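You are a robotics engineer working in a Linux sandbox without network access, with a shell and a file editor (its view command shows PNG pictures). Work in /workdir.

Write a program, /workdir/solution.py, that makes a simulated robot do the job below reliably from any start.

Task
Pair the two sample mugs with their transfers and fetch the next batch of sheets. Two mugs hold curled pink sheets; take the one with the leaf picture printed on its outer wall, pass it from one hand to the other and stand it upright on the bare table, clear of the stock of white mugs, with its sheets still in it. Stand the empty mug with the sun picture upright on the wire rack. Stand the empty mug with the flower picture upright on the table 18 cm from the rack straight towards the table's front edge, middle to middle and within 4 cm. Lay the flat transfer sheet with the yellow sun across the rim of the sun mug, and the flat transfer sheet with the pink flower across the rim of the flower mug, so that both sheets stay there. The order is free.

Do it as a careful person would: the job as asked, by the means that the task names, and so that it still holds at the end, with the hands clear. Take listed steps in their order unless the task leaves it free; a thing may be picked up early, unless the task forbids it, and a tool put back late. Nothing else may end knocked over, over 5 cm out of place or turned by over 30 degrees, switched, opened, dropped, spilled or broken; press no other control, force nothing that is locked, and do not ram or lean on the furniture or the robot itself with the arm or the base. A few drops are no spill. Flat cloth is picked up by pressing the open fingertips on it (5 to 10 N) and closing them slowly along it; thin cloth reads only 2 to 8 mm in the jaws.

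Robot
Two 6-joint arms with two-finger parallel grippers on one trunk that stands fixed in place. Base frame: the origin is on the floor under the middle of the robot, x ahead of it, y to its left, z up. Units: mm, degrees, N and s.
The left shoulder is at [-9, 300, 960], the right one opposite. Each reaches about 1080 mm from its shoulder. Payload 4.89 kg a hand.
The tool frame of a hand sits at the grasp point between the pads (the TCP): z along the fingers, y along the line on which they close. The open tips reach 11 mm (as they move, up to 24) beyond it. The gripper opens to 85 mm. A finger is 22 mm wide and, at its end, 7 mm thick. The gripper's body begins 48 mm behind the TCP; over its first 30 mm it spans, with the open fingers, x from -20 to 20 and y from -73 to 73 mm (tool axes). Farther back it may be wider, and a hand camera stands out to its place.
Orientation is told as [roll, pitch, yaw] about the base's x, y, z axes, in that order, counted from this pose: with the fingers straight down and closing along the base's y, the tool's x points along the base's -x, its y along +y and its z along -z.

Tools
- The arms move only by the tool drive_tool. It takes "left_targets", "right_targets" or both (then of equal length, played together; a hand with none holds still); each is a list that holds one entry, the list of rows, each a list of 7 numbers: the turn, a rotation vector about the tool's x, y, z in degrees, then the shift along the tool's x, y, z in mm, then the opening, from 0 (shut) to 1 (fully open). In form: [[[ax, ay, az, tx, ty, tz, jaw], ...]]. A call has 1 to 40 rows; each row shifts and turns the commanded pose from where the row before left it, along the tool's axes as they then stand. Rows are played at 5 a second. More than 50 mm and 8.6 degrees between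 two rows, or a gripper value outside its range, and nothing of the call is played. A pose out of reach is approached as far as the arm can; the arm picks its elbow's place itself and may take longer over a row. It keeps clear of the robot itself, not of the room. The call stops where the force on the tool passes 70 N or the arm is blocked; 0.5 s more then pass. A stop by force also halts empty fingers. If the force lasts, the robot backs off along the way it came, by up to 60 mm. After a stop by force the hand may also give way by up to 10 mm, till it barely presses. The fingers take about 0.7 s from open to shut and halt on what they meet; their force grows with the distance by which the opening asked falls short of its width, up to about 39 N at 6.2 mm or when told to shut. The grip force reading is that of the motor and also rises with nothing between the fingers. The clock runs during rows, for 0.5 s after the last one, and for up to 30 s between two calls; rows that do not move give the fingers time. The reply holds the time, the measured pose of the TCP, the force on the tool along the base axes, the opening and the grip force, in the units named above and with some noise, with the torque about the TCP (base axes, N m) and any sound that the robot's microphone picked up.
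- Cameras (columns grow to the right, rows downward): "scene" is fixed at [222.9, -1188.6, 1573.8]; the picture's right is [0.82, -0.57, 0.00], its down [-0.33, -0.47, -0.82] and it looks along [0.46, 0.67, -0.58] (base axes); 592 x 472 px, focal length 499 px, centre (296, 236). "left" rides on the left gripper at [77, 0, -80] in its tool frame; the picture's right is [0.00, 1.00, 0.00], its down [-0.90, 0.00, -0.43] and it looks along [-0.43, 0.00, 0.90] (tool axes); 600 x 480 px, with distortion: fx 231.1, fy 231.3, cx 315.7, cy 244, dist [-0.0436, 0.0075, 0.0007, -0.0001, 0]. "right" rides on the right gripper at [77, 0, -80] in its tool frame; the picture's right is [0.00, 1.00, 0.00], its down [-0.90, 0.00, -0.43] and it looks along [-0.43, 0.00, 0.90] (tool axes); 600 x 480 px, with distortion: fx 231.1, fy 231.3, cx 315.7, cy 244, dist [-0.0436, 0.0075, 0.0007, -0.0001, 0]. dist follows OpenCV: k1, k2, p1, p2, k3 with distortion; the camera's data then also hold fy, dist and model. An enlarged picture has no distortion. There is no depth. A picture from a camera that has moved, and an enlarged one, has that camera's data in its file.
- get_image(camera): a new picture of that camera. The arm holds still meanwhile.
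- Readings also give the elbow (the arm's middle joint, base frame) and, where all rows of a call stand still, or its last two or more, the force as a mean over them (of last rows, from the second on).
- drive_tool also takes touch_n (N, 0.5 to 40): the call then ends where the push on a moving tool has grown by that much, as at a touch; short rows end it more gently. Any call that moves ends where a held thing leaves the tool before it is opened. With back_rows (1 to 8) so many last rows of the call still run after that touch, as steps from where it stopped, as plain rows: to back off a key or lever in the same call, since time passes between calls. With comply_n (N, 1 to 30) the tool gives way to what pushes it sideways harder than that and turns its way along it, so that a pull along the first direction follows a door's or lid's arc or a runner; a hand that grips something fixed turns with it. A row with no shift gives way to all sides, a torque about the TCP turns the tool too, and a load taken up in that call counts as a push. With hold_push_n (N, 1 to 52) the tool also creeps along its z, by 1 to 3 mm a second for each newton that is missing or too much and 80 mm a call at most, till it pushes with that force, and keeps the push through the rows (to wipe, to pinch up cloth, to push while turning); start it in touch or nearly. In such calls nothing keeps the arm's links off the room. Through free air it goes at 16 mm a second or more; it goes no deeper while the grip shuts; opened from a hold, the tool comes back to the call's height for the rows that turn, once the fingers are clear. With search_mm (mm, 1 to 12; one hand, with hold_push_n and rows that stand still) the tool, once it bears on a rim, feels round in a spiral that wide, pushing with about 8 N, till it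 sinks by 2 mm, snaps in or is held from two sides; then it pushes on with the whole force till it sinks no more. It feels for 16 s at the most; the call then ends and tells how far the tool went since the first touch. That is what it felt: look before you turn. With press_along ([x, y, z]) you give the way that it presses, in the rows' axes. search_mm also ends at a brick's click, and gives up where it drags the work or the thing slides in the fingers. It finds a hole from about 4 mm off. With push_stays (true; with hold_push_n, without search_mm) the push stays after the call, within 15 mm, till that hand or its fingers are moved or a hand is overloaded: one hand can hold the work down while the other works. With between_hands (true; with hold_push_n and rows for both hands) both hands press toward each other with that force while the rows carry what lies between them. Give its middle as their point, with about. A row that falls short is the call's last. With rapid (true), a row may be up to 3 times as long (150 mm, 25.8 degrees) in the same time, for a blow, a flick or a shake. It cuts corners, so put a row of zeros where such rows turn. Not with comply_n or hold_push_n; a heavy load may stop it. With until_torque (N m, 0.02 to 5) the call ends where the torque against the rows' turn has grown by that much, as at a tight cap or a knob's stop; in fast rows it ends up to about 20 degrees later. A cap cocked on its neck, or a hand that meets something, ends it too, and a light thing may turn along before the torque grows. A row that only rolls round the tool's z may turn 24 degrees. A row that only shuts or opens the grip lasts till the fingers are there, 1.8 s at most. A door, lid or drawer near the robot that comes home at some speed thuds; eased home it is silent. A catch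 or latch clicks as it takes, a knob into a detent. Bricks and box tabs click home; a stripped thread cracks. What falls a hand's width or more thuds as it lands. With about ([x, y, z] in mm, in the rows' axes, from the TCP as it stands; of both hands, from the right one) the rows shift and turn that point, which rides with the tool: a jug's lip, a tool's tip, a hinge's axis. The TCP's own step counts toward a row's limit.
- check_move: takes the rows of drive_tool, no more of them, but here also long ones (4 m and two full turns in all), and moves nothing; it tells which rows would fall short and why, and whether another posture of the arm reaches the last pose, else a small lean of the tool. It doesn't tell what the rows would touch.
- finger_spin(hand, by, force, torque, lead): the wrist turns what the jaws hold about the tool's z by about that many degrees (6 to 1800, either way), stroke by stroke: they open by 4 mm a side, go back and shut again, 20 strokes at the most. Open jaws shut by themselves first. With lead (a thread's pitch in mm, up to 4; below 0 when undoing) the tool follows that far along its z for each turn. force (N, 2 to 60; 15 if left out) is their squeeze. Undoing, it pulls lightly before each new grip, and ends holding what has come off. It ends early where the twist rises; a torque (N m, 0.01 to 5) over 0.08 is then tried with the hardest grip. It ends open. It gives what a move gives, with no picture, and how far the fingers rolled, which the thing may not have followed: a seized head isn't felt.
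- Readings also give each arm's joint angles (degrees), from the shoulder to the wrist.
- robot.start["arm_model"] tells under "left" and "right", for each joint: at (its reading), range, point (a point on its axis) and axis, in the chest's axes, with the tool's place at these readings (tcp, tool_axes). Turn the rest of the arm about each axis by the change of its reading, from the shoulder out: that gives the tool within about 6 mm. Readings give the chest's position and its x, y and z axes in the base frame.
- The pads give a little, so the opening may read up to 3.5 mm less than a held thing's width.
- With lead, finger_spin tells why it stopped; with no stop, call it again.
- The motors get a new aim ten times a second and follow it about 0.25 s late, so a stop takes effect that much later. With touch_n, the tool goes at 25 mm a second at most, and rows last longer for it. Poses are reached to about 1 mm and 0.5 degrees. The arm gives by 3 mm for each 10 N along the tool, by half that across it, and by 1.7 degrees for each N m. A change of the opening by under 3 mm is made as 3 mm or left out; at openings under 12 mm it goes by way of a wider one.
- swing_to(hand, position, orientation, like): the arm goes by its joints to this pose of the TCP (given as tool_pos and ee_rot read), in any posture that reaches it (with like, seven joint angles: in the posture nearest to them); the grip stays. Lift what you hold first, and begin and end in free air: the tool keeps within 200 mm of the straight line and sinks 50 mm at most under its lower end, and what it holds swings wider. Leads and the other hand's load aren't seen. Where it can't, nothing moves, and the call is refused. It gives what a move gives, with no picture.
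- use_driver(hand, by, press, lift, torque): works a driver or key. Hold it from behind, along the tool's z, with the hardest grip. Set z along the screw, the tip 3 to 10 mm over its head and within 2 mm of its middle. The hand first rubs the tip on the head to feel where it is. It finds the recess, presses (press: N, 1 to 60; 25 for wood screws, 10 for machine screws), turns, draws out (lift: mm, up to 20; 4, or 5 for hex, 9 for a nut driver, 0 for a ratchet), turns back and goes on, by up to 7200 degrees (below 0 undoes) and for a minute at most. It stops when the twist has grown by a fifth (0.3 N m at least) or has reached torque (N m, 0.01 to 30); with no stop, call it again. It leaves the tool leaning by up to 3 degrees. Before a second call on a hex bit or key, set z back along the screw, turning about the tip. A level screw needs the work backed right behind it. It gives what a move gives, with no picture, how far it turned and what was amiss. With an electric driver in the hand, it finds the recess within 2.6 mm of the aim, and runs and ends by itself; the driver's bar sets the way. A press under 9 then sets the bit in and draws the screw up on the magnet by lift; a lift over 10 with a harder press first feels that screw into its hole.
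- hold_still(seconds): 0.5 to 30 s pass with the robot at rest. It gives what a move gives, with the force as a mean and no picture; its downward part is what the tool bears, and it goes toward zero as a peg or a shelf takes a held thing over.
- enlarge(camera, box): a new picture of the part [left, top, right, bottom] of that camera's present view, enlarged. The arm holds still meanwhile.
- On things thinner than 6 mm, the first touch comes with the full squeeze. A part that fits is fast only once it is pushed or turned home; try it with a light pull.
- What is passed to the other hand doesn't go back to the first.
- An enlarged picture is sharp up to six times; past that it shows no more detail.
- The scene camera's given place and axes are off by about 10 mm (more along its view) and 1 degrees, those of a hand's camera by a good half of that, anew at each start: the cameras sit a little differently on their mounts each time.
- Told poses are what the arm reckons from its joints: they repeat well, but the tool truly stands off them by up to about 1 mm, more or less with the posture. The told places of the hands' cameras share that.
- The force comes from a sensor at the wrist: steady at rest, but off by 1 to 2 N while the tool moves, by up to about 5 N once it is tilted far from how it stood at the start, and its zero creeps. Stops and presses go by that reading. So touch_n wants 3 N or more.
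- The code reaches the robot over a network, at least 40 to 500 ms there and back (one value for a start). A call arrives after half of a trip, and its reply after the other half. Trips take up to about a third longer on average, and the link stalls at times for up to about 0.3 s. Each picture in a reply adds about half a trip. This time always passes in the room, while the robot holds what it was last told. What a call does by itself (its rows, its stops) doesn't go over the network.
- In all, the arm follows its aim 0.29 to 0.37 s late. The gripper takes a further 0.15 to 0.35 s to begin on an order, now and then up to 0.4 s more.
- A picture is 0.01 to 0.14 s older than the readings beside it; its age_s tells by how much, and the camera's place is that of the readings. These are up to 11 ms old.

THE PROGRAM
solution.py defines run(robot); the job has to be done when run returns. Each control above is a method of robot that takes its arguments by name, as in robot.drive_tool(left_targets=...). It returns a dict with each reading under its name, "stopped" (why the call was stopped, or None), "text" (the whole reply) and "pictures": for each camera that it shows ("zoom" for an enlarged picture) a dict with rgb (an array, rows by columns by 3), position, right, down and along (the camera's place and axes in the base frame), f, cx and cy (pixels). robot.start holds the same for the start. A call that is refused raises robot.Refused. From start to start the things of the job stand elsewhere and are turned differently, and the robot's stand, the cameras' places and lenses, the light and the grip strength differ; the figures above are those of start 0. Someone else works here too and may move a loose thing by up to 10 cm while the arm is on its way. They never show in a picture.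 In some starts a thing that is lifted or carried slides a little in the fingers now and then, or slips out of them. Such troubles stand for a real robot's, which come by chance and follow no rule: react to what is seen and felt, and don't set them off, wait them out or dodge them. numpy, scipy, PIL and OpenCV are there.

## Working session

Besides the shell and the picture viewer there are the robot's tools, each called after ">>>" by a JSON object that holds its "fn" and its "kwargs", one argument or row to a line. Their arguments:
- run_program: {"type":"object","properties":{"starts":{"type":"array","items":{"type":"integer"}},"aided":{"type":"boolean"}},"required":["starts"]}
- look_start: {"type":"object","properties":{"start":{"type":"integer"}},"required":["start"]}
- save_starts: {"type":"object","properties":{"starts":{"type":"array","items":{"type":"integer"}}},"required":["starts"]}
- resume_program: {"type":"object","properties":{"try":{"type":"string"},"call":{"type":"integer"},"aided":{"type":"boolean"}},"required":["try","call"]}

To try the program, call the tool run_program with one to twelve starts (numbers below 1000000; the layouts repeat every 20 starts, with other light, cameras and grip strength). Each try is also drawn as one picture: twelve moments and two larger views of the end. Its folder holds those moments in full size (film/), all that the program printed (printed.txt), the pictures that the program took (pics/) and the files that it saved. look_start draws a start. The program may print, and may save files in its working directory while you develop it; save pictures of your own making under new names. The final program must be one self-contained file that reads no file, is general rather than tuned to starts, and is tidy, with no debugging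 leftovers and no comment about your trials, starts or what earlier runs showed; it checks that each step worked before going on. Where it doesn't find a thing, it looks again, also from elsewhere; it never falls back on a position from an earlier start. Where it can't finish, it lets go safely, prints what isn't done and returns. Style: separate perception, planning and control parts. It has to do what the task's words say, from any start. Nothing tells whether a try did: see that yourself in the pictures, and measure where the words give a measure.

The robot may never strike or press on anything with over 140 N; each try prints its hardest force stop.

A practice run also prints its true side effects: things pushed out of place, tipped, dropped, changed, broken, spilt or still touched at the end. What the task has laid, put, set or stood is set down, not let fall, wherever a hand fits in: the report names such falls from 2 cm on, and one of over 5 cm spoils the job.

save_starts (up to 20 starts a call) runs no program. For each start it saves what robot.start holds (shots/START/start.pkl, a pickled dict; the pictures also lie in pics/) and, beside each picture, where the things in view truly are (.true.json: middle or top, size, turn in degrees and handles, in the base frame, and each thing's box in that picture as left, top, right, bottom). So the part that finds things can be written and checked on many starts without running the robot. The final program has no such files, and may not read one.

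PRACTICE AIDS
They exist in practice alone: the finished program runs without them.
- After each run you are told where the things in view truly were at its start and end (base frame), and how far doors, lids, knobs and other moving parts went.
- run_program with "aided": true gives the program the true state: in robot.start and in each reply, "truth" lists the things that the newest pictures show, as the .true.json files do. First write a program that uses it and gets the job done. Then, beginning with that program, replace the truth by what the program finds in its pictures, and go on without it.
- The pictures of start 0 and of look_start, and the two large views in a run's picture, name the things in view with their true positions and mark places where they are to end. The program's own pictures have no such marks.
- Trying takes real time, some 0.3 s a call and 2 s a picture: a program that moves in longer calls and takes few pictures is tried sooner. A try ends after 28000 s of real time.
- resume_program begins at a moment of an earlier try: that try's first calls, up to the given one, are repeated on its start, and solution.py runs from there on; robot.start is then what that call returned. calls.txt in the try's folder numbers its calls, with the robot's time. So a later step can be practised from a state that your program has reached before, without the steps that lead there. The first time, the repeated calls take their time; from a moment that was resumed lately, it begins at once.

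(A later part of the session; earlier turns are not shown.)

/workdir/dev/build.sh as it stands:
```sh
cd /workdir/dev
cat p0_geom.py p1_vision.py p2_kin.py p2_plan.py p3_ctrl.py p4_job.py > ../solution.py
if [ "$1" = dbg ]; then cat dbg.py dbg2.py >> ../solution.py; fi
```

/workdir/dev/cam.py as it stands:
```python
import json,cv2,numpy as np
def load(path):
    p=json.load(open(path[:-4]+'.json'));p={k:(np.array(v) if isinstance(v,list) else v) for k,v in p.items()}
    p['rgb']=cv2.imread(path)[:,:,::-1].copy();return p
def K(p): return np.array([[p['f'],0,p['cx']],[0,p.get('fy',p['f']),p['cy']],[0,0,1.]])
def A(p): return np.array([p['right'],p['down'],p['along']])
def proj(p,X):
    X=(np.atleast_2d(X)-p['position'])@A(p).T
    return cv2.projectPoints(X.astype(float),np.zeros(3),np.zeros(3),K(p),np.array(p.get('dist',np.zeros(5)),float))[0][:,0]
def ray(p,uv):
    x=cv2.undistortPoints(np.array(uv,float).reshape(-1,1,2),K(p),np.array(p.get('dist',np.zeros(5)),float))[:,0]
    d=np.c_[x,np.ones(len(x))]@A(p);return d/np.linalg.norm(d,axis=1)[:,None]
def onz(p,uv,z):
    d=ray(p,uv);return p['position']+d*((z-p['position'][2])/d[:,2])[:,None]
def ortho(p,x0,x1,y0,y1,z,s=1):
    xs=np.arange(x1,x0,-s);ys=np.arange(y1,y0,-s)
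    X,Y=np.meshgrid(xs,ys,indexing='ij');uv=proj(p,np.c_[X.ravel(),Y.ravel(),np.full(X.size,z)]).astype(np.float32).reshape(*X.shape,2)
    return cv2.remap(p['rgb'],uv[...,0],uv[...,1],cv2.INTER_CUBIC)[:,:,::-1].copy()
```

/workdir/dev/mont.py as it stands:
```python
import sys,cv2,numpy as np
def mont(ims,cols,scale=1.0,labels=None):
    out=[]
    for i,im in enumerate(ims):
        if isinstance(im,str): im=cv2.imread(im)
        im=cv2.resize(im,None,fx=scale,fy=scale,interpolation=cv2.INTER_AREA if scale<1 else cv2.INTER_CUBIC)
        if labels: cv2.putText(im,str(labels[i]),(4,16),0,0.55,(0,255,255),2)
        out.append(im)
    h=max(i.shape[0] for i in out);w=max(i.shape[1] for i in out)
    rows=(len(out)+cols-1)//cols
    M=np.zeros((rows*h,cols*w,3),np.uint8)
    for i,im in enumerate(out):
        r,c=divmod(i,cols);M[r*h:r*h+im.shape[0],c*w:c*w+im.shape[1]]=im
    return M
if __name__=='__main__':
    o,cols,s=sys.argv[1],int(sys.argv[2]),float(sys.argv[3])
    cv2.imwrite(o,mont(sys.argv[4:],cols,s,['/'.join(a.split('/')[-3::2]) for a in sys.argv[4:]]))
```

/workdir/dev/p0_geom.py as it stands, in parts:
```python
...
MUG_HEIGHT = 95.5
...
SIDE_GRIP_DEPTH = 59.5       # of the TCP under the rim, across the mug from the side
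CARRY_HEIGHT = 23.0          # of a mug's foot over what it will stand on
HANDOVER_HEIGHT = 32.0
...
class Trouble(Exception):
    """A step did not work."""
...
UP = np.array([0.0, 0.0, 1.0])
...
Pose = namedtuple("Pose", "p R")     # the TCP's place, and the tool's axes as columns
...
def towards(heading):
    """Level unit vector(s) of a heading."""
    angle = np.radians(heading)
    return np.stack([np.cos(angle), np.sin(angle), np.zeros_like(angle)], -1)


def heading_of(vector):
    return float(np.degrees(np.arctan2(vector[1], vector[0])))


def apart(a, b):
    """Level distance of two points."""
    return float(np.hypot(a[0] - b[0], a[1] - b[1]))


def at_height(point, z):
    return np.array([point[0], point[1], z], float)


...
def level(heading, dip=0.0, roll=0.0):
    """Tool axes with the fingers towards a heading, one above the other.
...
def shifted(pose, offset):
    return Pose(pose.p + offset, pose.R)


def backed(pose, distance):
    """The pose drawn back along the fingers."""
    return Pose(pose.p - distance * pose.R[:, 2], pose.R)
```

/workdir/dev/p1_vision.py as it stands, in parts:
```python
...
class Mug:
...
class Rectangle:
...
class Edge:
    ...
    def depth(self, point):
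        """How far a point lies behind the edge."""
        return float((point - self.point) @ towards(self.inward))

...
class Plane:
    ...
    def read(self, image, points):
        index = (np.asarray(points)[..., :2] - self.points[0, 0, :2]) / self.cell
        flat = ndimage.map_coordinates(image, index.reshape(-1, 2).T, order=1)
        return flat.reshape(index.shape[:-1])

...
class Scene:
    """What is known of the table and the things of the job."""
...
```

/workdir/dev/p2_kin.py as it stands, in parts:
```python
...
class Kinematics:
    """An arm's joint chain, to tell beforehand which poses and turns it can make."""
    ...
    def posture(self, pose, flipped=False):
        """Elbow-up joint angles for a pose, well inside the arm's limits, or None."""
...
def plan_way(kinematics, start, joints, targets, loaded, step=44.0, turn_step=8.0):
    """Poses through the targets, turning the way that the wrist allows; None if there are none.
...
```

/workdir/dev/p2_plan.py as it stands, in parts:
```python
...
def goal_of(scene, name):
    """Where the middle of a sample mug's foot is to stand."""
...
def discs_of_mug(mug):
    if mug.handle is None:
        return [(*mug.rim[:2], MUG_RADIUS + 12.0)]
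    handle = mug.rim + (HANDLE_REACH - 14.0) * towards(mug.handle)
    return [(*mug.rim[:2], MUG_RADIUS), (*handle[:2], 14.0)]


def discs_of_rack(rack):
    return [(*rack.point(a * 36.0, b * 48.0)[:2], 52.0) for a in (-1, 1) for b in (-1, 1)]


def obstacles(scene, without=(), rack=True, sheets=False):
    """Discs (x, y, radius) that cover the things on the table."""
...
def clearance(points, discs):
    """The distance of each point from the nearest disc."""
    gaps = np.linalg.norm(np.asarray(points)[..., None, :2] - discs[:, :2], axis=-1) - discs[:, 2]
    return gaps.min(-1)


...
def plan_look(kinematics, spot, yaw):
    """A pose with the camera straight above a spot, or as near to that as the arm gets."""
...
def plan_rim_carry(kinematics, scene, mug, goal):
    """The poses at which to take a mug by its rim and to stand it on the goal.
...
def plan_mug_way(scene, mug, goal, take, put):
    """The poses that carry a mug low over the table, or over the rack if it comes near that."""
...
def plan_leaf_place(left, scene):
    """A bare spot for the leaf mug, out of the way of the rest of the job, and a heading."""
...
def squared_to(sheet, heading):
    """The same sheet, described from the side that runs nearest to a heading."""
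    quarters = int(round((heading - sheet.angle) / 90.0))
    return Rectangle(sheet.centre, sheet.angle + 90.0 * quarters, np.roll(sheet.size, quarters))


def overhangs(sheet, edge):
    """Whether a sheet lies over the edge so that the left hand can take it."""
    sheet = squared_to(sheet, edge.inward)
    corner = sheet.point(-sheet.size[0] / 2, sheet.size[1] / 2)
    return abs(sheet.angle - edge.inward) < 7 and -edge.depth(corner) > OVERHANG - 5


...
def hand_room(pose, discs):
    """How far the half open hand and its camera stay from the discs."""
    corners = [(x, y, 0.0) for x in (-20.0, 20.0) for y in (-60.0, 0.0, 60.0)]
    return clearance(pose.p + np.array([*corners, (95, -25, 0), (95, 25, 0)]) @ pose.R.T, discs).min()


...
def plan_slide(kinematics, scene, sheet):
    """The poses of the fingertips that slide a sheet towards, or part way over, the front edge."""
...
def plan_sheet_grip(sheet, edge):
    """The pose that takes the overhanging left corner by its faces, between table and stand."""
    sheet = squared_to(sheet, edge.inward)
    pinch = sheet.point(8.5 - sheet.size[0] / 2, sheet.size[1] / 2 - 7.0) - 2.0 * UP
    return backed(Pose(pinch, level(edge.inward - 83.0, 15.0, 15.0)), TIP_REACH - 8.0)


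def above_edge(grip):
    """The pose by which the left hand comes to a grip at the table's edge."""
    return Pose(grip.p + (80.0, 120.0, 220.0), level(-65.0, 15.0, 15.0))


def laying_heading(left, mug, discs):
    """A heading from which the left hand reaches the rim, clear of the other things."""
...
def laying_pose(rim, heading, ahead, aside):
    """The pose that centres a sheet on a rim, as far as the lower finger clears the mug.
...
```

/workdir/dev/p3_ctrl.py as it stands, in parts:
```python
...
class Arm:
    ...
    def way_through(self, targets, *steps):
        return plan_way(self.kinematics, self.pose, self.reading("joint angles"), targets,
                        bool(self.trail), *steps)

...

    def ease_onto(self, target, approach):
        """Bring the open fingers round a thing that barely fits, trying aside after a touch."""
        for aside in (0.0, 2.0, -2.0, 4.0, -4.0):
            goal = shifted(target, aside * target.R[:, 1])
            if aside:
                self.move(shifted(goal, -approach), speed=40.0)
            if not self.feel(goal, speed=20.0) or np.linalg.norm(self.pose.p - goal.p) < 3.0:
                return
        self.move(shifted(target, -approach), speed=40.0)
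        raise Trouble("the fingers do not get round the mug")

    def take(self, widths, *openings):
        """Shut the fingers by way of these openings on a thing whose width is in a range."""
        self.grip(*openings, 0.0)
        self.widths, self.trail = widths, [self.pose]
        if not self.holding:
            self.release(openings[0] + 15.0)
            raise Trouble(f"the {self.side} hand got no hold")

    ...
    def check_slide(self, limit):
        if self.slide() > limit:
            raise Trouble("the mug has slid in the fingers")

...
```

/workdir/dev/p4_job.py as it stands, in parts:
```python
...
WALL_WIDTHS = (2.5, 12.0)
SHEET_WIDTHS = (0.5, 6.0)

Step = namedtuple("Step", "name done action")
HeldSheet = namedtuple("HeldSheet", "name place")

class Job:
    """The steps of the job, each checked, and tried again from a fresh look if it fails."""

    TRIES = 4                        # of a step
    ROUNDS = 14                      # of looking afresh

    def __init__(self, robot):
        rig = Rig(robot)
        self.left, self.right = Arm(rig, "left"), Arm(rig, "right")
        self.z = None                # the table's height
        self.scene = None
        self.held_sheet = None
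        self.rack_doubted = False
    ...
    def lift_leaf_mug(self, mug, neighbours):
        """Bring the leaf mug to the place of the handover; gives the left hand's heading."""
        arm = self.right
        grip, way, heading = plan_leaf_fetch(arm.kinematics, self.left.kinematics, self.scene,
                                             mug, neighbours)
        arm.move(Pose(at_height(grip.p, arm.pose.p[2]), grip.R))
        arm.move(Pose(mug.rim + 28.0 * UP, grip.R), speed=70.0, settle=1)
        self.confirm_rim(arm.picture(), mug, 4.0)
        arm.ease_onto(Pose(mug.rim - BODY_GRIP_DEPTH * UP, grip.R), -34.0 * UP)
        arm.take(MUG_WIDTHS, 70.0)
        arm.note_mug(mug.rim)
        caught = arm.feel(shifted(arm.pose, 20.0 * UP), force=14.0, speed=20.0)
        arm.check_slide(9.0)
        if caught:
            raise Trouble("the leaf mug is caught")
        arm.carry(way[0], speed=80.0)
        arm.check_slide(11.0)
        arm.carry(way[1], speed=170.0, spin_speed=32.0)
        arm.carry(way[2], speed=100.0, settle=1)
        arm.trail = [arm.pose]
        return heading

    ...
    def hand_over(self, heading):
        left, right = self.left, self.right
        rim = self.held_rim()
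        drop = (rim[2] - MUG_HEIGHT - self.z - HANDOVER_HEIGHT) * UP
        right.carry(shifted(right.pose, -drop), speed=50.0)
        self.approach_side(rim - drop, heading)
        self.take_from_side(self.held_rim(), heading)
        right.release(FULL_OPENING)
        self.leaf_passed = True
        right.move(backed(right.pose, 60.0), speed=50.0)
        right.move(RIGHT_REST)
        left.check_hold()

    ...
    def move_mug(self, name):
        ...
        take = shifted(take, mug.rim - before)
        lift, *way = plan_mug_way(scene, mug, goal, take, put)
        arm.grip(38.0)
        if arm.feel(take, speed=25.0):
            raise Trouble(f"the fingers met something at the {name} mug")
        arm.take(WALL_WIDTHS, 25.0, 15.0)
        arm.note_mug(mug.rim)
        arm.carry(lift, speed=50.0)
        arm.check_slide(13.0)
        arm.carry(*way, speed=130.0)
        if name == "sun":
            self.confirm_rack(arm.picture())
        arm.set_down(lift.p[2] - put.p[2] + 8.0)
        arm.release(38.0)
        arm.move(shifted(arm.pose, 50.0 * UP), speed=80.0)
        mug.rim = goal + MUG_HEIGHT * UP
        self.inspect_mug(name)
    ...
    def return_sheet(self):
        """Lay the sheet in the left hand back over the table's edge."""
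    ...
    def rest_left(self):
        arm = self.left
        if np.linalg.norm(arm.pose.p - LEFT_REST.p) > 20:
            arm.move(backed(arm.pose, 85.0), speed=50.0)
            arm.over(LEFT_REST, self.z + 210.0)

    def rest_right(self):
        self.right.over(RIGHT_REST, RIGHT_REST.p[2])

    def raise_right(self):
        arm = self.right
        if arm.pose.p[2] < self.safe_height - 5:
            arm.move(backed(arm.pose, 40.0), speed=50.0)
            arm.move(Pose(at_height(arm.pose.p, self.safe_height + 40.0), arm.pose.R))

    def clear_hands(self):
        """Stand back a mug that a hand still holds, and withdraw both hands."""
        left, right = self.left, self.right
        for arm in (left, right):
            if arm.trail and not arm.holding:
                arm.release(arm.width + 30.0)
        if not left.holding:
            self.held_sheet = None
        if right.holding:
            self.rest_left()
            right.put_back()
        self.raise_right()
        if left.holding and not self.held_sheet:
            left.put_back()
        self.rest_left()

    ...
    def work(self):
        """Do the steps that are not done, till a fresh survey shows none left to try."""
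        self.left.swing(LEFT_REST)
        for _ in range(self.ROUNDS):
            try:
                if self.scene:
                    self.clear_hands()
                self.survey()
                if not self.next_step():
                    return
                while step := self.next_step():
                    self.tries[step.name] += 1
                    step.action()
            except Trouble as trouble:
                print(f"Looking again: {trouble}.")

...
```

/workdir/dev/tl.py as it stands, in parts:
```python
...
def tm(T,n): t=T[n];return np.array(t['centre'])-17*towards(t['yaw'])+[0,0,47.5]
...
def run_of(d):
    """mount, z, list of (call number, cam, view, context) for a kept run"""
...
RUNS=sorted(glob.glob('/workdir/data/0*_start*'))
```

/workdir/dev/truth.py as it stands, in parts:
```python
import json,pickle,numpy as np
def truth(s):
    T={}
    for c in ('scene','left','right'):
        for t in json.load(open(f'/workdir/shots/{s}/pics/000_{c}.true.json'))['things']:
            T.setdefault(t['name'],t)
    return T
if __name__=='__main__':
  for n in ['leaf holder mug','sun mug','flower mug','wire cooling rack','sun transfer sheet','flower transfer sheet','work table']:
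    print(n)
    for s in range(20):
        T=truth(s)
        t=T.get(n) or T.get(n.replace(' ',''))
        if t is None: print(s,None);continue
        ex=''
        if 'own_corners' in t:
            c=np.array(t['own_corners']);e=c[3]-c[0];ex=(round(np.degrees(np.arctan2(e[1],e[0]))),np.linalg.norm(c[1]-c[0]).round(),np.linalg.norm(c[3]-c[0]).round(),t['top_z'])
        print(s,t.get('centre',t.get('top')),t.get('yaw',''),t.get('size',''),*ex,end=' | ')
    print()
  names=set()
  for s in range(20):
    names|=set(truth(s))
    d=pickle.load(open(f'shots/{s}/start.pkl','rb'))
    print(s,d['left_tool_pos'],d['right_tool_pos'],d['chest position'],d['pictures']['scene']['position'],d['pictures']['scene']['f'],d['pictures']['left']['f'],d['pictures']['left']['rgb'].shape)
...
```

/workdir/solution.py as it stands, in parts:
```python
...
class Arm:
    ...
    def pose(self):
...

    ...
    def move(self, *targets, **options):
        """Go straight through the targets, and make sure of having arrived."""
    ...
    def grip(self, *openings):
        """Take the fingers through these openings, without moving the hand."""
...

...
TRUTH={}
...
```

```bash
cd /workdir/dev && cat > t_9.py <<'E'
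from tl import *
def vec(s): return np.array([float(x) for x in s.split(',')])
for d in RUNS:
    L=open(d+'/log.txt').read();s=int(d.split('start')[-1])%20;T=truth(s);out=[]
    m=re.search(r'find_rack \(array\(\[(.*?)\]',L)
    if m and 'cooling rack' in T: out.append(('rack',apart(vec(m[1]),T['cooling rack']['top'])))
    for n in('sun','flower'):
        m=re.search(r"find_printed \('%s', Mug\(rim=array\(\[(.*?)\]"%n,L)
        if m and n+' mug' in T: out.append((n,apart(vec(m[1]),tm(T,n+' mug'))))
        m=re.search(r"'%s': \(array\(\[(.*?)\]"%n,L)
        if m: out.append((n+'sheet',apart(vec(m[1]),T[n+' transfer sheet']['centre'])))
    print(d.split('/')[-1],len(out),[(n,round(e)) for n,e in out if e>6],end='; ')
E
python3 t_9.py; cat /workdir/data/01[2-6]*/printed.txt | sort | uniq -c
```

```text
009_start0 2 []; 010_start1 2 []; 010_start10 2 []; 010_start2 2 []; 010_start3 2 []; 010_start4 2 []; 010_start8 2 []; 011_start111 2 []; 011_start132 2 []; 011_start153 2 []; 011_start174 2 [('sun', 204)]; 011_start25 2 []; 011_start46 2 []; 011_start67 2 []; 011_start89 2 []; 012_start215 5 []; 012_start236 5 []; 012_start257 5 []; 013_start1000 5 []; 013_start1021 5 []; 013_start1042 5 []; 013_start1063 5 []; 013_start1084 5 []; 013_start1105 5 []; 013_start1126 5 []; 013_start278 5 []; 013_start299 5 []; 013_start327 5 []; 013_start354 5 []; 013_start368 5 []; 014_start299 0 []; 015_start1000 5 []; 015_start278 5 []; 015_start299 5 []; 016_start2000 5 []; 016_start2021 5 []; 016_start2042 5 []; 016_start2063 5 [('flower', 6)]; 016_start2084 5 []; 016_start2105 5 []; 016_start2127 5 []; 016_start2149 5 []; 016_start2171 5 []; 016_start2193 5 []; 016_start2216 5 []; 016_start2238 5 [];       1 Looking again: the leaf mug does not stand where it was put.
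      3 Looking again: the leaf mug is not seen.
      2 Looking again: the mug has slid in the fingers.
      1 Looking again: the rack is not seen.
      1 Looking again: the right arm has no way to [520.0, -220.0, 1060.0].
     24 Looking again: the right arm has no way to [560.0, -300.0, 1080.0].
      1 Looking again: the right arm has no way to [789.0, 17.0, 1069.0].
      1 Looking again: the right hand did not reach [555.0, 40.0, 1065.0]: stopped in row 11 (right hand): the held thing left the tool; the commanded pose is now the measured one.
      1 Not done: the leaf mug passed on and stood on the table.
      1 Not done: the leaf mug passed on and stood on the table; the sun mug in its place; the flower mug in its place; the flower sheet on its mug; the sun sheet on its mug.
      1 Not done: the sun sheet on its mug.
     27 The job is done.
      1 down 64.2 [ 867.5 -837.4  961.4] F [-0.8  1.1 -2.4] w 78.3 ([855.0, 952.0], 1, np.float64(-21.4)) [None, np.float64(-8.8), np.float64(-8.8), np.float64(-19.7)]
      1 lift 62.8 [ 867.6 -837.4  961.3] F [-1.7  0.9 -0.8] w 78.3 ([855.0, 952.0], 1, np.float64(-21.3)) [np.float64(2.3), np.float64(-8.7), np.float64(-8.7), None]
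      1 lift 71.8 [ 868.2 -837.1  959.6] F [-1.   0.6 -4.6] w 78.3 ([875.0, 971.0], 0, np.float64(-0.6)) [None, None, None, None]
      1 regrip 69.6 [ 868.2 -837.1  940.2] F [-1.2  0.4  1.4] w 78.3 ([855.0, 951.0], 0, np.float64(-1.2)) [None, None, None, None]
      1 side 78.9 [ 867.  -937.5 1063.5] F [-1.3  0.3 -5.1] w 78.1 ([975.0, 1073.0], 1, np.float64(-2.5)) [np.float64(9.5), None, np.float64(-10.7), None]
      1 side 80.7 [ 867.8 -837.1 1064.4] F [-1.1  0.5 -4.3] w 78.1 ([975.0, 1073.0], 1, np.float64(-3.4)) [np.float64(9.4), np.float64(-7.5), None, None]
      1 side 83.5 [ 867.5 -937.  1064.4] F [-1.   1.1 -4.9] w 78.1 ([975.0, 1073.0], 1, np.float64(-3.4)) [np.float64(9.2), None, None, None]
      1 side 86.3 [ 867.5 -837.5 1064.6] F [-1.1  0.9 -5. ] w 78.1 ([975.0, 1073.0], 1, np.float64(-3.6)) [np.float64(9.0), None, None, None]
      1 up 73.5 [ 868.1 -837.5  994.6] F [-1.6  0.4 -5.2] w 78.3 ([910.0, 1005.0], 0, np.float64(-1.6)) [None, np.float64(1.4), None, None]
      1 up 75.1 [ 867.7 -837.1 1029.7] F [-1.1  1.  -5.1] w 78.3 ([945.0, 1040.0], 0, np.float64(-1.7)) [None, np.float64(-4.5), np.float64(-6.4), None]
      1 up 76.9 [ 868.1 -836.7 1063.7] F [-1.4  0.8 -5.1] w 78.1 ([975.0, 1072.0], 1, np.float64(-3.7)) [np.float64(9.0), None, None, None]
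```

```bash
cd /workdir/dev && cat t_7.py; nproc
```

```text
from tl import *
ims=[]
for d in RUNS[-3:]:
    z,V=run_of(d)
    A=[v for v in V if v.ctx=='fetch_leaf_mug']
    ims.append(cv2.imread(A[2].file))
    B=[v for v in V if v.ctx=='move_mug sun']
    v=B[3];v.masked=False
    ims.append(cv2.imread(v.file))
    print(find_rack([v],Plane.around(at_height(v.tool.p,z+20.5),260.,2.)))
    print([l for l in open(d+'/log.txt') if l.startswith(("# find_printed ('leaf","# find_holders"))])
cv2.imwrite('../v/a.png',mont(ims,2))
2
```

```bash
cd /workdir/dev && cat > t_11.py <<'E'
# planning only: one thing displaced by 40..100 mm, whole job planned abstractly
from tl import *
import pickle,copy
exec(open('/workdir/dev/p2_kin.py').read()+open('/workdir/dev/p2_plan.py').read())
from multiprocessing import Pool
def pathmin(pts,discs): return min(clearance(np.linspace(a,b,30),discs).min() for a,b in zip(pts[:-1],pts[1:]))
def slide(R,L,sc,n,notes):
    for k in range(4):
        sh=sc.sheets[n]
        if overhangs(sh,sc.edge): return
        ps=plan_slide(R,sc,sh)
        free=len(ps)==2
        if free: new=Rectangle(sh.centre+ps[1].p-ps[0].p,sh.angle,sh.size);notes.append('free '+n);pts=[sh.centre,new.centre]
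        else:
            sq=squared_to(sh,sc.edge.inward);c=[at_height(p.p-20*towards(sc.edge.inward),sc.z) for p in ps[1:]]
            new=Rectangle(c[-1],sc.edge.inward,sq.size);pts=[sh.centre,*c]
        o=obstacles(sc,without=[sh],sheets=True)
        m=pathmin(pts,o)
        if m<min(40,clearance(sh.centre,o)-3): notes.append(f'{n} sheet path {m:.0f}')
        hr=min(hand_room(Pose(a.p+s*(b.p-a.p),b.R),obstacles(sc,rack=False)) for a,b in zip(ps[:-1],ps[1:]) for s in(.3,.6,1))
        if hr<3: notes.append(f'{n} hand {hr:.0f}')
        sc.sheets[n]=new
    notes.append('NOT over '+n)
def job(R,L,sc,notes):
    spot,h=plan_leaf_place(L,sc);sc.others.append(Mug(spot+MUG_HEIGHT*UP))
    for n in('sun','flower'):
        goal=goal_of(sc,n)
        for k,sh in list(sc.sheets.items()):
            if apart(sh.centre,goal)<170: slide(R,L,sc,k,notes)
        mug=sc.mugs[n];take,put=plan_rim_carry(R,sc,mug,goal)
        o=obstacles(sc,without=[mug],rack=False)
        if hand_room(take,o)<3: notes.append(f'{n} take room {hand_room(take,o):.0f}')
        w=plan_mug_way(sc,mug,goal,take,put)
        if plan_way(R,take,R.posture(take),w,True) is None: notes.append('NO WAY '+n)
        pts=[mug.rim,mug.rim+w[1].p-w[0].p,goal];m=pathmin(pts,o)
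        if m<min(60,clearance(mug.rim,o)-2): notes.append(f'{n} path {m:.0f}')
        c=clearance(goal,obstacles(sc,without=[mug],rack=False,sheets=True))
        if c<45: notes.append(f'{n} goal {c:.0f}')
        mug.handle+=heading_of(put.R[:,0])-heading_of(take.R[:,0]);mug.rim=goal+MUG_HEIGHT*UP
    for n in('flower','sun'):
        slide(R,L,sc,n,notes);mug=sc.mugs[n]
        look=plan_look(R,at_height(mug.rim,sc.z+240),-60.)
        h=laying_heading(L,mug,obstacles(sc,without=[mug],rack=False))
        g=plan_sheet_grip(sc.sheets[n],sc.edge)
        for k,sh in sc.sheets.items():
            if k!=n and sc.edge.depth(sh.centre)<60 and sh.centre[1]>g.p[1]-80: notes.append('other sheet in the way')
        c=clearance([g.p-b*towards(-83) for b in(0,60,120,180)],obstacles(sc,rack=False)).min()
        if c<60: notes.append(f'{n} grip room {c:.0f}')
        lay=laying_pose(mug.rim,h,55,32)
        rest=Pose(np.array([560,410,1060.]),level(-8,15))
        if plan_way(L,rest,L.posture(rest,True),[above_edge(g),shifted(backed(g,40),80*UP),backed(g,40),g,shifted(g,170*UP),shifted(backed(lay,95),75*UP),lay,backed(lay,70)],False) is None: notes.append('NO LEFT WAY '+n)
        sc.laid[n]=Rectangle(mug.rim,h,sc.sheets.pop(n).size)
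def one(d):
    s=int(d.split('start')[-1])%20;rng=np.random.default_rng(s)
    st=pickle.load(open(f'/workdir/shots/{s}/start.pkl','rb'))
    R,L=(Kinematics(st['arm_model'][h],np.array(st['chest position'])) for h in('right','left'))
    z,V=run_of(d);base=Scene(V[:6],z,None);base.views=None;out=[];cnt=0
    for what in['sun','flower','sun sheet','flower sheet','rack']*int(sys.argv[1]):
        for _ in range(50):
            sc=copy.copy(base);sc.mugs,sc.sheets,sc.rack,sc.others,sc.laid=copy.deepcopy((base.mugs,base.sheets,base.rack,base.others,{}))
            dv=rng.uniform(40,100)*towards(rng.uniform(0,360))
            if what=='rack':
                sc.rack.centre+=dv;sc.rack.angle+=rng.uniform(-20,20);ok=clearance(np.array(discs_of_rack(sc.rack))[:,:2],obstacles(sc,rack=False,sheets=True)).min()>55
            elif 'sheet' in what:
                t=sc.sheets[what.split()[0]];t.centre+=dv;t.angle+=rng.uniform(-30,30);ok=clearance(t.centre,obstacles(sc,without=[t],sheets=True))>58 and sc.edge.depth(t.centre)>55
            else:
                t=sc.mugs[what];t.rim+=dv;t.handle+=rng.uniform(-30,30);o=obstacles(sc,without=[t],sheets=True);ok=all(clearance(np.array(q[:2]),o)>q[2]+8 for q in discs_of_mug(t))
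            if ok: break
        else: continue
        notes=[];cnt+=1
        try: job(R,L,sc,notes)
        except Trouble as t: notes.append('TROUBLE '+str(t))
        if notes: out.append(f'  {what} {dv[:2].astype(int)} {notes}')
    return f'{d[-10:]} {cnt} cases\n'+'\n'.join(out)
if __name__=='__main__':
    with Pool(2) as p:
        for o in p.imap(one,[d for d in RUNS if any(k in d for k in sys.argv[2:])]): print(o,flush=True)
E
time python3 t_11.py 5 016_start2000 016_start2084 016_start2193 016_start2238 015_start299 016_start2063
```

```text
5_start299 25 cases
  sun sheet [-26 -63] ['free sun']
_start2000 25 cases
  rack [-38 -90] ['other sheet in the way']
_start2063 25 cases

_start2084 25 cases

_start2193 25 cases

_start2238 25 cases
  sun sheet [-49 -69] ['free sun']
real	0m54.635s
user	1m37.240s
sys	0m3.925s
```

```bash
cd /workdir/dev && sed -i 's/arm.check_slide(13.0)/arm.check_slide(10.0)/' p4_job.py && sed -i 's/^CARRY_HEIGHT = 23.0 /CARRY_HEIGHT = 25.0 /' p0_geom.py && cat > inj.py <<'E'

_run=run
def once(cls,name,when,act,after=False):
    fn=getattr(cls,name);st={'d':False}
    def w(self,*a,**k):
        hit=not st['d'] and when(self,*a,**k)
        if hit: st['d']=True
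        if hit and not after: print('INJECT',name);act(self,*a,**k)
        r=fn(self,*a,**k)
        if hit and after: print('INJECT after',name);act(self,*a,**k)
        return r
    setattr(cls,name,w)
def boom(*a,**k): raise Trouble('injected')
def drop(arm,w):
    keep=arm.opening;arm.grip(w,w,w);arm.grip(0.);arm.opening=keep
def run(robot):
    A=robot.start['arm_model'];y=[t for t in robot.start['truth'] if t['name']=='cooling rack'][0]['top'][1]
    always=lambda *a,**k:True
    if y<-100:
        once(Job,'stand_leaf_mug',always,boom)
        def off(j,n): j.scene.mugs[n].rim=j.scene.mugs[n].rim+[60,50,0]
        once(Job,'move_mug',lambda j,n:n=='sun',off)
        once(Arm,'set_down',lambda a,d:a.side=='right' and a.pose.p[2]<880,lambda a,d:(a.move(shifted(a.pose,np.array([60,-60,10.]))),drop(a,30.)))
        once(Job,'lower_sheet',always,boom,after=True)
        def offs(j,n): j.scene.sheets[n].centre=j.scene.sheets[n].centre+[50,60,0]
        once(Job,'slide_to_edge',lambda j,n:n=='sun',offs)
    else:
        once(Job,'approach_side',always,lambda j,*a:(j.right.move(shifted(j.right.pose,-14*UP)),j.right.grip(85.,85.,85.),j.right.move(shifted(j.right.pose,40*UP)),j.right.grip(0.)))
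        def offr(j,n): j.scene.rack.centre=j.scene.rack.centre+[-40,60,0]
        once(Job,'move_mug',lambda j,n:n=='sun',offr)
        once(Arm,'carry',lambda a,*t,**k:a.side=='left' and a.width<6,lambda a,*t,**k:(a.move(shifted(a.pose,12*UP)),a.grip(25.,25.),a.move(backed(a.pose,30)),a.grip(0.)))
        def back(j,*a): j.return_sheet();raise Trouble('injected return')
        once(Job,'lower_sheet',lambda j,m,h:j.held_sheet.name=='sun',back)
    _run(robot)
E
bash build.sh dbg; cat inj.py >> ../solution.py
```

```text
(no output)
```

>>> {"fn": "run_program", "kwargs": {
  "starts": [1,2],
  "aided": true
}}

```text
start 1: the program ran to its end; ended at 574 s after 261 calls; force stops 0; side effects: none; picture: runs/017_start1/film.png
truly, at the start (base frame, mm): leaf holder mug middle [806.0, -825.0, 903.0], turned 128.0 degrees; work table top [686.0, 305.0, 760.0], turned -90.0 degrees; sun mug middle [647.0, -360.0, 808.0], turned 0.0 degrees; cooling rack top [745.0, -132.0, 780.0], turned -90.0 degrees; sun transfer sheet middle [470.0, -350.0, 760.0], its own corners [[419.0, -311.0, 760.0], [428.0, -399.0, 760.0], [521.0, -389.0, 760.0], [512.0, -301.0, 760.0]], 100% lying open; flower mug middle [837.0, -373.0, 808.0], turned 8.0 degrees; flower transfer sheet middle [460.0, -210.0, 760.0], its own corners [[420.0, -160.0, 760.0], [407.0, -247.0, 760.0], [500.0, -260.0, 760.0], [513.0, -173.0, 760.0]], 100% lying open; blank mug middle [463.0, -865.0, 808.0], turned -121.0 degrees; blank mug middle [474.0, -781.0, 808.0], turned -138.0 degrees; blank mug middle [484.0, -696.0, 808.0], turned -49.0 degrees; tape strip middle [582.0, -776.0, 934.0], its own corners [[569.0, -753.0, 932.0], [560.0, -761.0, 932.0], [596.0, -799.0, 937.0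], [604.0, -791.0, 937.0]], 100% lying open; blank mug middle [482.0, -611.0, 808.0], turned -53.0 degrees; blank mug middle [481.0, -942.0, 808.0], turned -128.0 degrees; tape strip middle [615.0, -811.0, 951.0], its own corners [[604.0, -791.0, 937.0], [596.0, -799.0, 937.0], [625.0, -831.0, 966.0], [634.0, -822.0, 966.0]], 100% lying open; blank mug middle [569.0, -858.0, 808.0], turned -30.0 degrees; wire cooling rack middle [745.0, -132.0, 770.0], turned -90.0 degrees
truly, at the end (base frame, mm): leaf holder mug middle [792.0, 164.0, 808.0], turned -66.0 degrees; work table top [686.0, 305.0, 760.0], turned -90.0 degrees; sun mug middle [760.0, -135.0, 828.0], turned 0.0 degrees; cooling rack top [745.0, -132.0, 780.0], turned -90.0 degrees; sun transfer sheet middle [739.0, -133.0, 876.0], its own corners [[680.0, -110.0, 875.0], [712.0, -191.0, 875.0], [799.0, -157.0, 875.0], [767.0, -75.0, 875.0]], 100% lying open; flower mug middle [584.0, -132.0, 808.0], turned 2.0 degrees; flower transfer sheet middle [565.0, -131.0, 856.0], its own corners [[504.0, -110.0, 854.0], [539.0, -190.0, 855.0], [626.0, -153.0, 855.0], [590.0, -72.0, 855.0]], 100% lying open; blank mug middle [510.0, -507.0, 808.0], turned 44.0 degrees; blank mug middle [592.0, -493.0, 808.0], turned 45.0 degrees; blank mug middle [675.0, -480.0, 808.0], turned 39.0 degrees; temperature dial middle [649.0, 703.0, 856.0], turned to -0.0 degrees (shut -55.0, open 55.0); wire cooling rack middle [745.0, -132.0, 770.0], turned -90.0 degrees; leaf transfer sheet middle [775.0, 196.0, 815.0], its own corners [[752.0, 166.0, 767.0], [811.0, 205.0, 767.0], [812.0, 203.0, 861.0], [752.0, 165.0, 861.0]], 7% lying open; leaf transfer sheet middle [779.0, 192.0, 814.0], its own corners [[753.0, 166.0, 767.0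], [816.0, 197.0, 767.0], [818.0, 195.0, 861.0], [753.0, 165.0, 861.0]], 7% lying open; blank mug middle [584.0, -575.0, 808.0], turned 44.0 degrees; blank mug middle [482.0, -611.0, 808.0], turned -53.0 degrees
truly, parts that move: temperature dial turns from -55 (shut) to 55 (open) degrees: -0 at the start, -0 to -0 on the way, -0 at the end; tape roll turns from 0 (shut) to 360 (open) degrees: 3.3 at the start, 3.3 to 3.3 on the way, 3.3 at the end; brown gift box lid turns from 0 (shut) to 125 (open) degrees: -0 at the start, -0 to -0 on the way, -0 at the end
INJECT stand_leaf_mug
Looking again: injected.
INJECT move_mug
Looking again: a mug is not where it was.
INJECT set_down
Looking again: the right hand has lost what it held.
INJECT after lower_sheet
Looking again: injected.
INJECT slide_to_edge
The job is done.

start 2: the program ran to its end; ended at 678 s after 281 calls; force stops 0; side effects: none; picture: runs/017_start2/film.png
truly, at the start (base frame, mm): leaf holder mug middle [806.0, -825.0, 903.0], turned 128.0 degrees; work table top [686.0, 305.0, 760.0], turned -90.0 degrees; sun mug middle [647.0, -360.0, 808.0], turned 0.0 degrees; cooling rack top [761.0, -26.0, 780.0], turned -90.0 degrees; sun transfer sheet middle [470.0, -350.0, 760.0], its own corners [[419.0, -311.0, 760.0], [428.0, -399.0, 760.0], [521.0, -389.0, 760.0], [512.0, -301.0, 760.0]], 100% lying open; flower mug middle [858.0, -351.0, 808.0], turned -18.0 degrees; flower transfer sheet middle [460.0, -210.0, 760.0], its own corners [[420.0, -160.0, 760.0], [407.0, -247.0, 760.0], [500.0, -260.0, 760.0], [513.0, -173.0, 760.0]], 100% lying open; wire cooling rack middle [761.0, -26.0, 770.0], turned -90.0 degrees; blank mug middle [474.0, -781.0, 808.0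], turned -138.0 degrees; tape strip middle [582.0, -776.0, 934.0], its own corners [[569.0, -753.0, 932.0], [560.0, -761.0, 932.0], [596.0, -799.0, 937.0], [604.0, -791.0, 937.0]], 100% lying open; blank mug middle [463.0, -865.0, 808.0], turned -121.0 degrees; blank mug middle [484.0, -696.0, 808.0], turned -49.0 degrees; tape strip middle [615.0, -811.0, 951.0], its own corners [[604.0, -791.0, 937.0], [596.0, -799.0, 937.0], [625.0, -831.0, 966.0], [634.0, -822.0, 966.0]], 100% lying open; blank mug middle [482.0, -611.0, 808.0], turned -53.0 degrees; blank mug middle [481.0, -942.0, 808.0], turned -128.0 degrees; tape strip middle [645.0, -843.0, 967.0], its own corners [[634.0, -823.0, 966.0], [625.0, -831.0, 966.0], [655.0, -863.0, 962.0], [664.0, -855.0, 962.0]], 100% lying open
truly, at the end (base frame, mm): leaf holder mug middle [763.0, 252.0, 808.0], turned -26.0 degrees; work table top [686.0, 305.0, 760.0], turned -90.0 degrees; sun mug middle [776.0, -29.0, 828.0], turned 0.0 degrees; cooling rack top [761.0, -26.0, 780.0], turned -90.0 degrees; sun transfer sheet middle [756.0, -27.0, 876.0], its own corners [[695.0, -6.0, 874.0], [731.0, -86.0, 875.0], [817.0, -47.0, 875.0], [780.0, 33.0, 875.0]], 100% lying open; flower mug middle [596.0, -33.0, 808.0], turned -20.0 degrees; flower transfer sheet middle [577.0, -26.0, 856.0], its own corners [[514.0, -11.0, 854.0], [558.0, -87.0, 855.0], [639.0, -41.0, 855.0], [596.0, 36.0, 855.0]], 100% lying open; blank mug middle [510.0, -507.0, 808.0], turned 44.0 degrees; blank mug middle [592.0, -493.0, 808.0], turned 45.0 degrees; leaf transfer sheet middle [728.0, 265.0, 814.0], its own corners [[732.0, 228.0, 767.0], [750.0, 295.0, 767.0], [750.0, 296.0, 861.0], [732.0, 227.0, 861.0]], 5% lying open; leaf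 transfer sheet middle [735.0, 265.0, 814.0], its own corners [[732.0, 228.0, 767.0], [761.0, 293.0, 767.0], [761.0, 293.0, 861.0], [732.0, 227.0, 861.0]], 6% lying open; hills transfer sheet middle [740.0, 262.0, 814.0], its own corners [[743.0, 224.0, 767.0], [761.0, 293.0, 767.0], [762.0, 292.0, 861.0], [744.0, 224.0, 861.0]], 6% lying open; blank mug middle [675.0, -480.0, 808.0], turned 39.0 degrees; blank mug middle [584.0, -575.0, 808.0], turned 44.0 degrees; blank mug middle [482.0, -611.0, 808.0], turned -53.0 degrees; blank mug middle [733.0, -502.0, 808.0], turned -131.0 degrees
truly, parts that move: tape roll turns from 0 (shut) to 360 (open) degrees: 3.3 at the start, 3.3 to 3.3 on the way, 3.3 at the end; brown gift box lid turns from 0 (shut) to 125 (open) degrees: -0 at the start, -0 to -0 on the way, -0 at the end
INJECT approach_side
Looking again: the right hand has lost what it held.
INJECT move_mug
Looking again: the rack has moved.
INJECT carry
Looking again: the left hand has lost what it held.
INJECT lower_sheet
Looking again: injected return.
The job is done.
```

```bash
cd /workdir/dev && python3 - <<'E'
def sub(f,a,b):
    s=open(f).read();assert s.count(a)==1,(f,a,s.count(a));open(f,'w').write(s.replace(a,b))
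sub('p3_ctrl.py','''    def ease_onto(self, target, approach):''','''    def withdraw(self, distance):
        """Draw the hand back along its fingers, by this much or as far as the arm can."""
        for share in (1.0, 0.6, 0.3):
            target = backed(self.pose, share * distance)
            if self.way_through([target]):
                self.move(target, speed=50.0)
                return

    def ease_onto(self, target, approach):''')
sub('p4_job.py','''            arm.move(backed(arm.pose, 85.0), speed=50.0)
''','''            arm.withdraw(85.0)
''')
sub('p4_job.py','''    def raise_right(self):
        arm = self.right
        if arm.pose.p[2] < self.safe_height - 5:
            arm.move(backed(arm.pose, 40.0), speed=50.0)
            arm.move(Pose(at_height(arm.pose.p, self.safe_height + 40.0), arm.pose.R))

''','')
sub('p4_job.py','''        self.raise_right()
''','''        if right.pose.p[2] < self.safe_height - 5:
            right.withdraw(40.0)
            self.rest_right()
''')
sub('p4_job.py','''        right.move(backed(right.pose, 60.0), speed=50.0)
''','''        right.withdraw(60.0)
''')
sub('p4_job.py','arm.check_slide(9.0)','arm.check_slide(LEAF_SLIDE)')
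sub('p4_job.py','arm.check_slide(11.0)','arm.check_slide(LEAF_SLIDE)')
sub('p4_job.py','arm.check_slide(10.0)','arm.check_slide(RIM_SLIDE)')
sub('p4_job.py','''SHEET_WIDTHS = (0.5, 6.0)
''','''SHEET_WIDTHS = (0.5, 6.0)
LEAF_SLIDE = 7.0                 # a mug that slides farther in the fingers is taken anew
RIM_SLIDE = 10.0
''')
sub('p4_job.py','TRIES = 4 ','TRIES = 6 ')
sub('p4_job.py','ROUNDS = 14 ','ROUNDS = 20 ')
sub('p4_job.py','except Trouble as trouble:','except (Trouble, ValueError) as trouble:')
E
bash build.sh; cd ..; python3 - <<'E'
import ast,re,collections
s=open('solution.py').read();t=ast.parse(s)
words=collections.Counter(re.findall(r'\w+',s))
for n in ast.walk(t):
    names=[]
    if isinstance(n,(ast.FunctionDef,ast.ClassDef)): names=[n.name]
    elif isinstance(n,ast.Name) and isinstance(n.ctx,ast.Store): names=[n.id]
    elif isinstance(n,ast.alias): names=[n.asname or n.name]
    elif isinstance(n,ast.Attribute) and isinstance(n.ctx,ast.Store): names=[n.attr]
    for x in names:
        if words[x]<2: print('unused',x,n.lineno)
print([(i+1,len(l)) for i,l in enumerate(s.split('\n')) if len(l)>102], len(s.split('\n')))
print([l.strip() for l in s.split('\n') if re.search(r'open\(|truth|TRUTH|print\(|start\b.*\d{2,}.*#',l) and 'def ' not in l][:12])
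E
```

```text
unused run 1936
[(626, 103), (746, 103), (957, 106), (1111, 105), (1257, 104), (1370, 105), (1528, 103)] 1944
['name = sheet and sheet_print(views, sheet)', 'print(f"Not seen: {\', \'.join(sorted(missing))}.")', 'print(f"Looking again: {trouble}.")', 'print(f"Stopping: {error!r}.")', 'print(job.report())']
```

View /workdir/runs/017_start2/film.png

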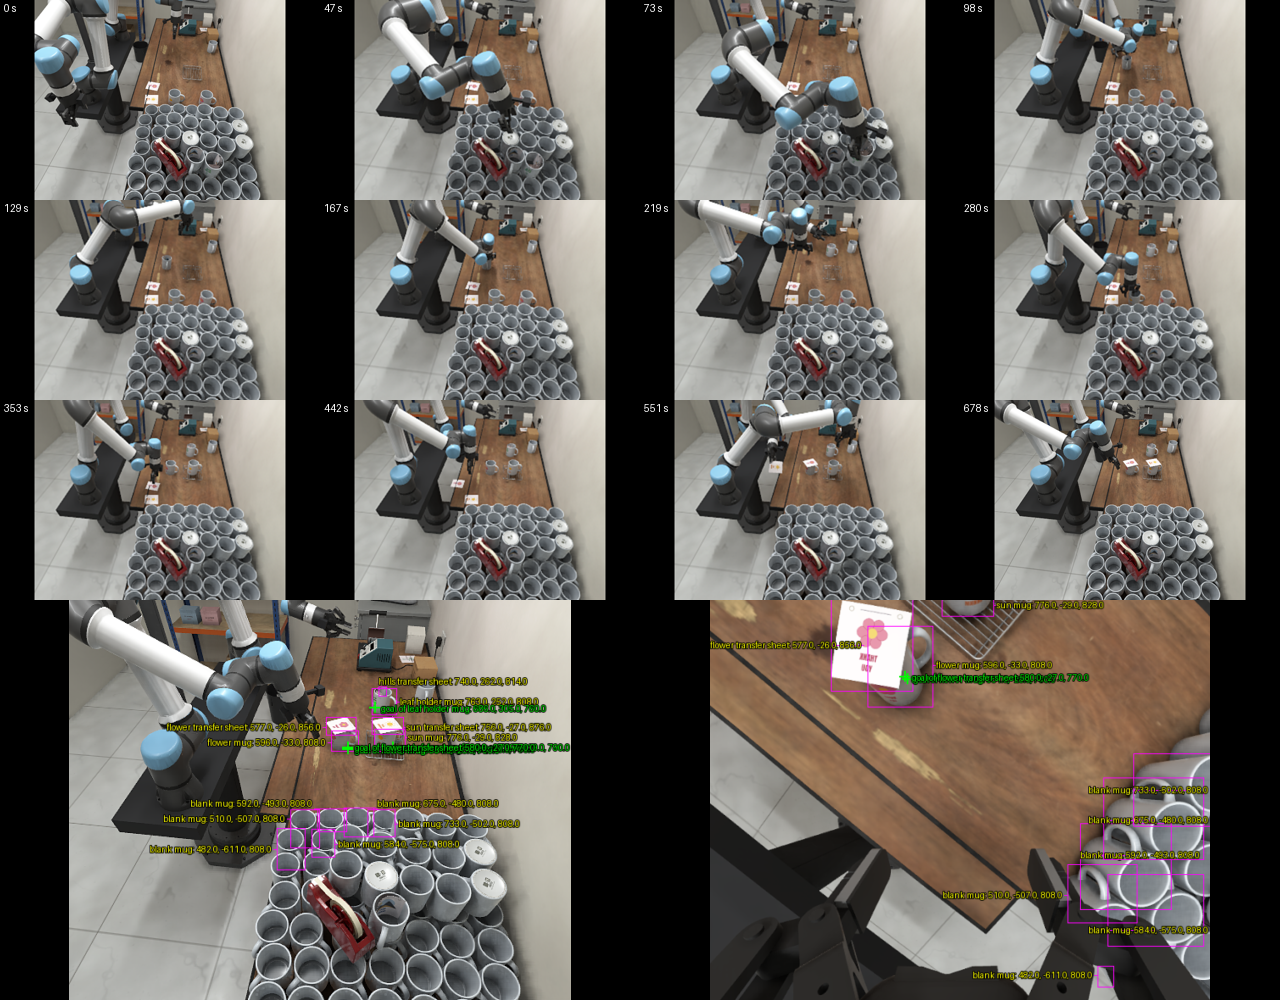

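```bash
cd /workdir/dev && python3 - <<'E'
import glob
for f in sorted(glob.glob('p[0-4]_*.py')):
    for i,l in enumerate(open(f).read().split('\n')):
        if len(l)>100: print(f,i+1,repr(l))
E
```

```text
p1_vision.py 245 '                hits.append(eyes[index] + rays * ((state[6] - eyes[index, 2]) / rays[:, 2])[:, None])'
p1_vision.py 363 '        detail = np.nan_to_num(pale - ndimage.gaussian_filter1d(pale, 4.0, axis=0)) * clear_of_fingers'
p1_vision.py 505 '        near = tuple(slice(max(0, i - int(190 / plane.cell)), i + int(190 / plane.cell)) for i in cell)'
p1_vision.py 544 '            fit = least_squares(misfit, [*sheet.centre[:2], sheet.angle], loss="soft_l1", f_scale=0.7)'
p1_vision.py 625 '            mugs += find_rims(self.views, Plane.around(self.rack.centre + MUG_HEIGHT * UP, 130.0, 2.0))'
p2_plan.py 51 '        crowding = np.maximum(0.0, radius + 15.0 - clearance(terminal + share * (vias - terminal), discs))'
p2_plan.py 61 '    reachable = all(kinematics.posture(shifted(pose, rise * UP)) is not None for rise in (0.0, 60.0))'
p2_plan.py 118 '                for handle in (np.clip(wrap(mug.handle + 60.0), -65, 65) - 60.0, -120.0, -60.0, 0.0):'
p2_plan.py 205 '            plans.append((abs(right.posture(give)[6] - joints[6]) > 180, len(plans), grip, way, heading))'
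p2_plan.py 271 '    return clearance(pose.p + np.array([*corners, (95, -25, 0), (95, 25, 0)]) @ pose.R.T, discs).min()'
p2_plan.py 329 '        poses = [Pose(mug.rim - back * towards(heading) - 32.0 * towards(heading + 90.0) + rise * UP,'
p2_plan.py 351 '    return (sheet.centre - pose.p) @ towards(heading), (sheet.centre - pose.p) @ towards(heading + 90.0)'
p3_ctrl.py 111 '        way = next(filter(self.way_through, ways_over(self.kinematics, self.pose, target, height)), None)'
p4_job.py 73 '        return self.view_from(plan_look(self.right.kinematics, at_height(point, self.z + height), yaw))'
p4_job.py 316 '            if apart(self.confirm_sheet(arm.picture(), name, sheet.centre).centre, sheet.centre) > 6:'
```

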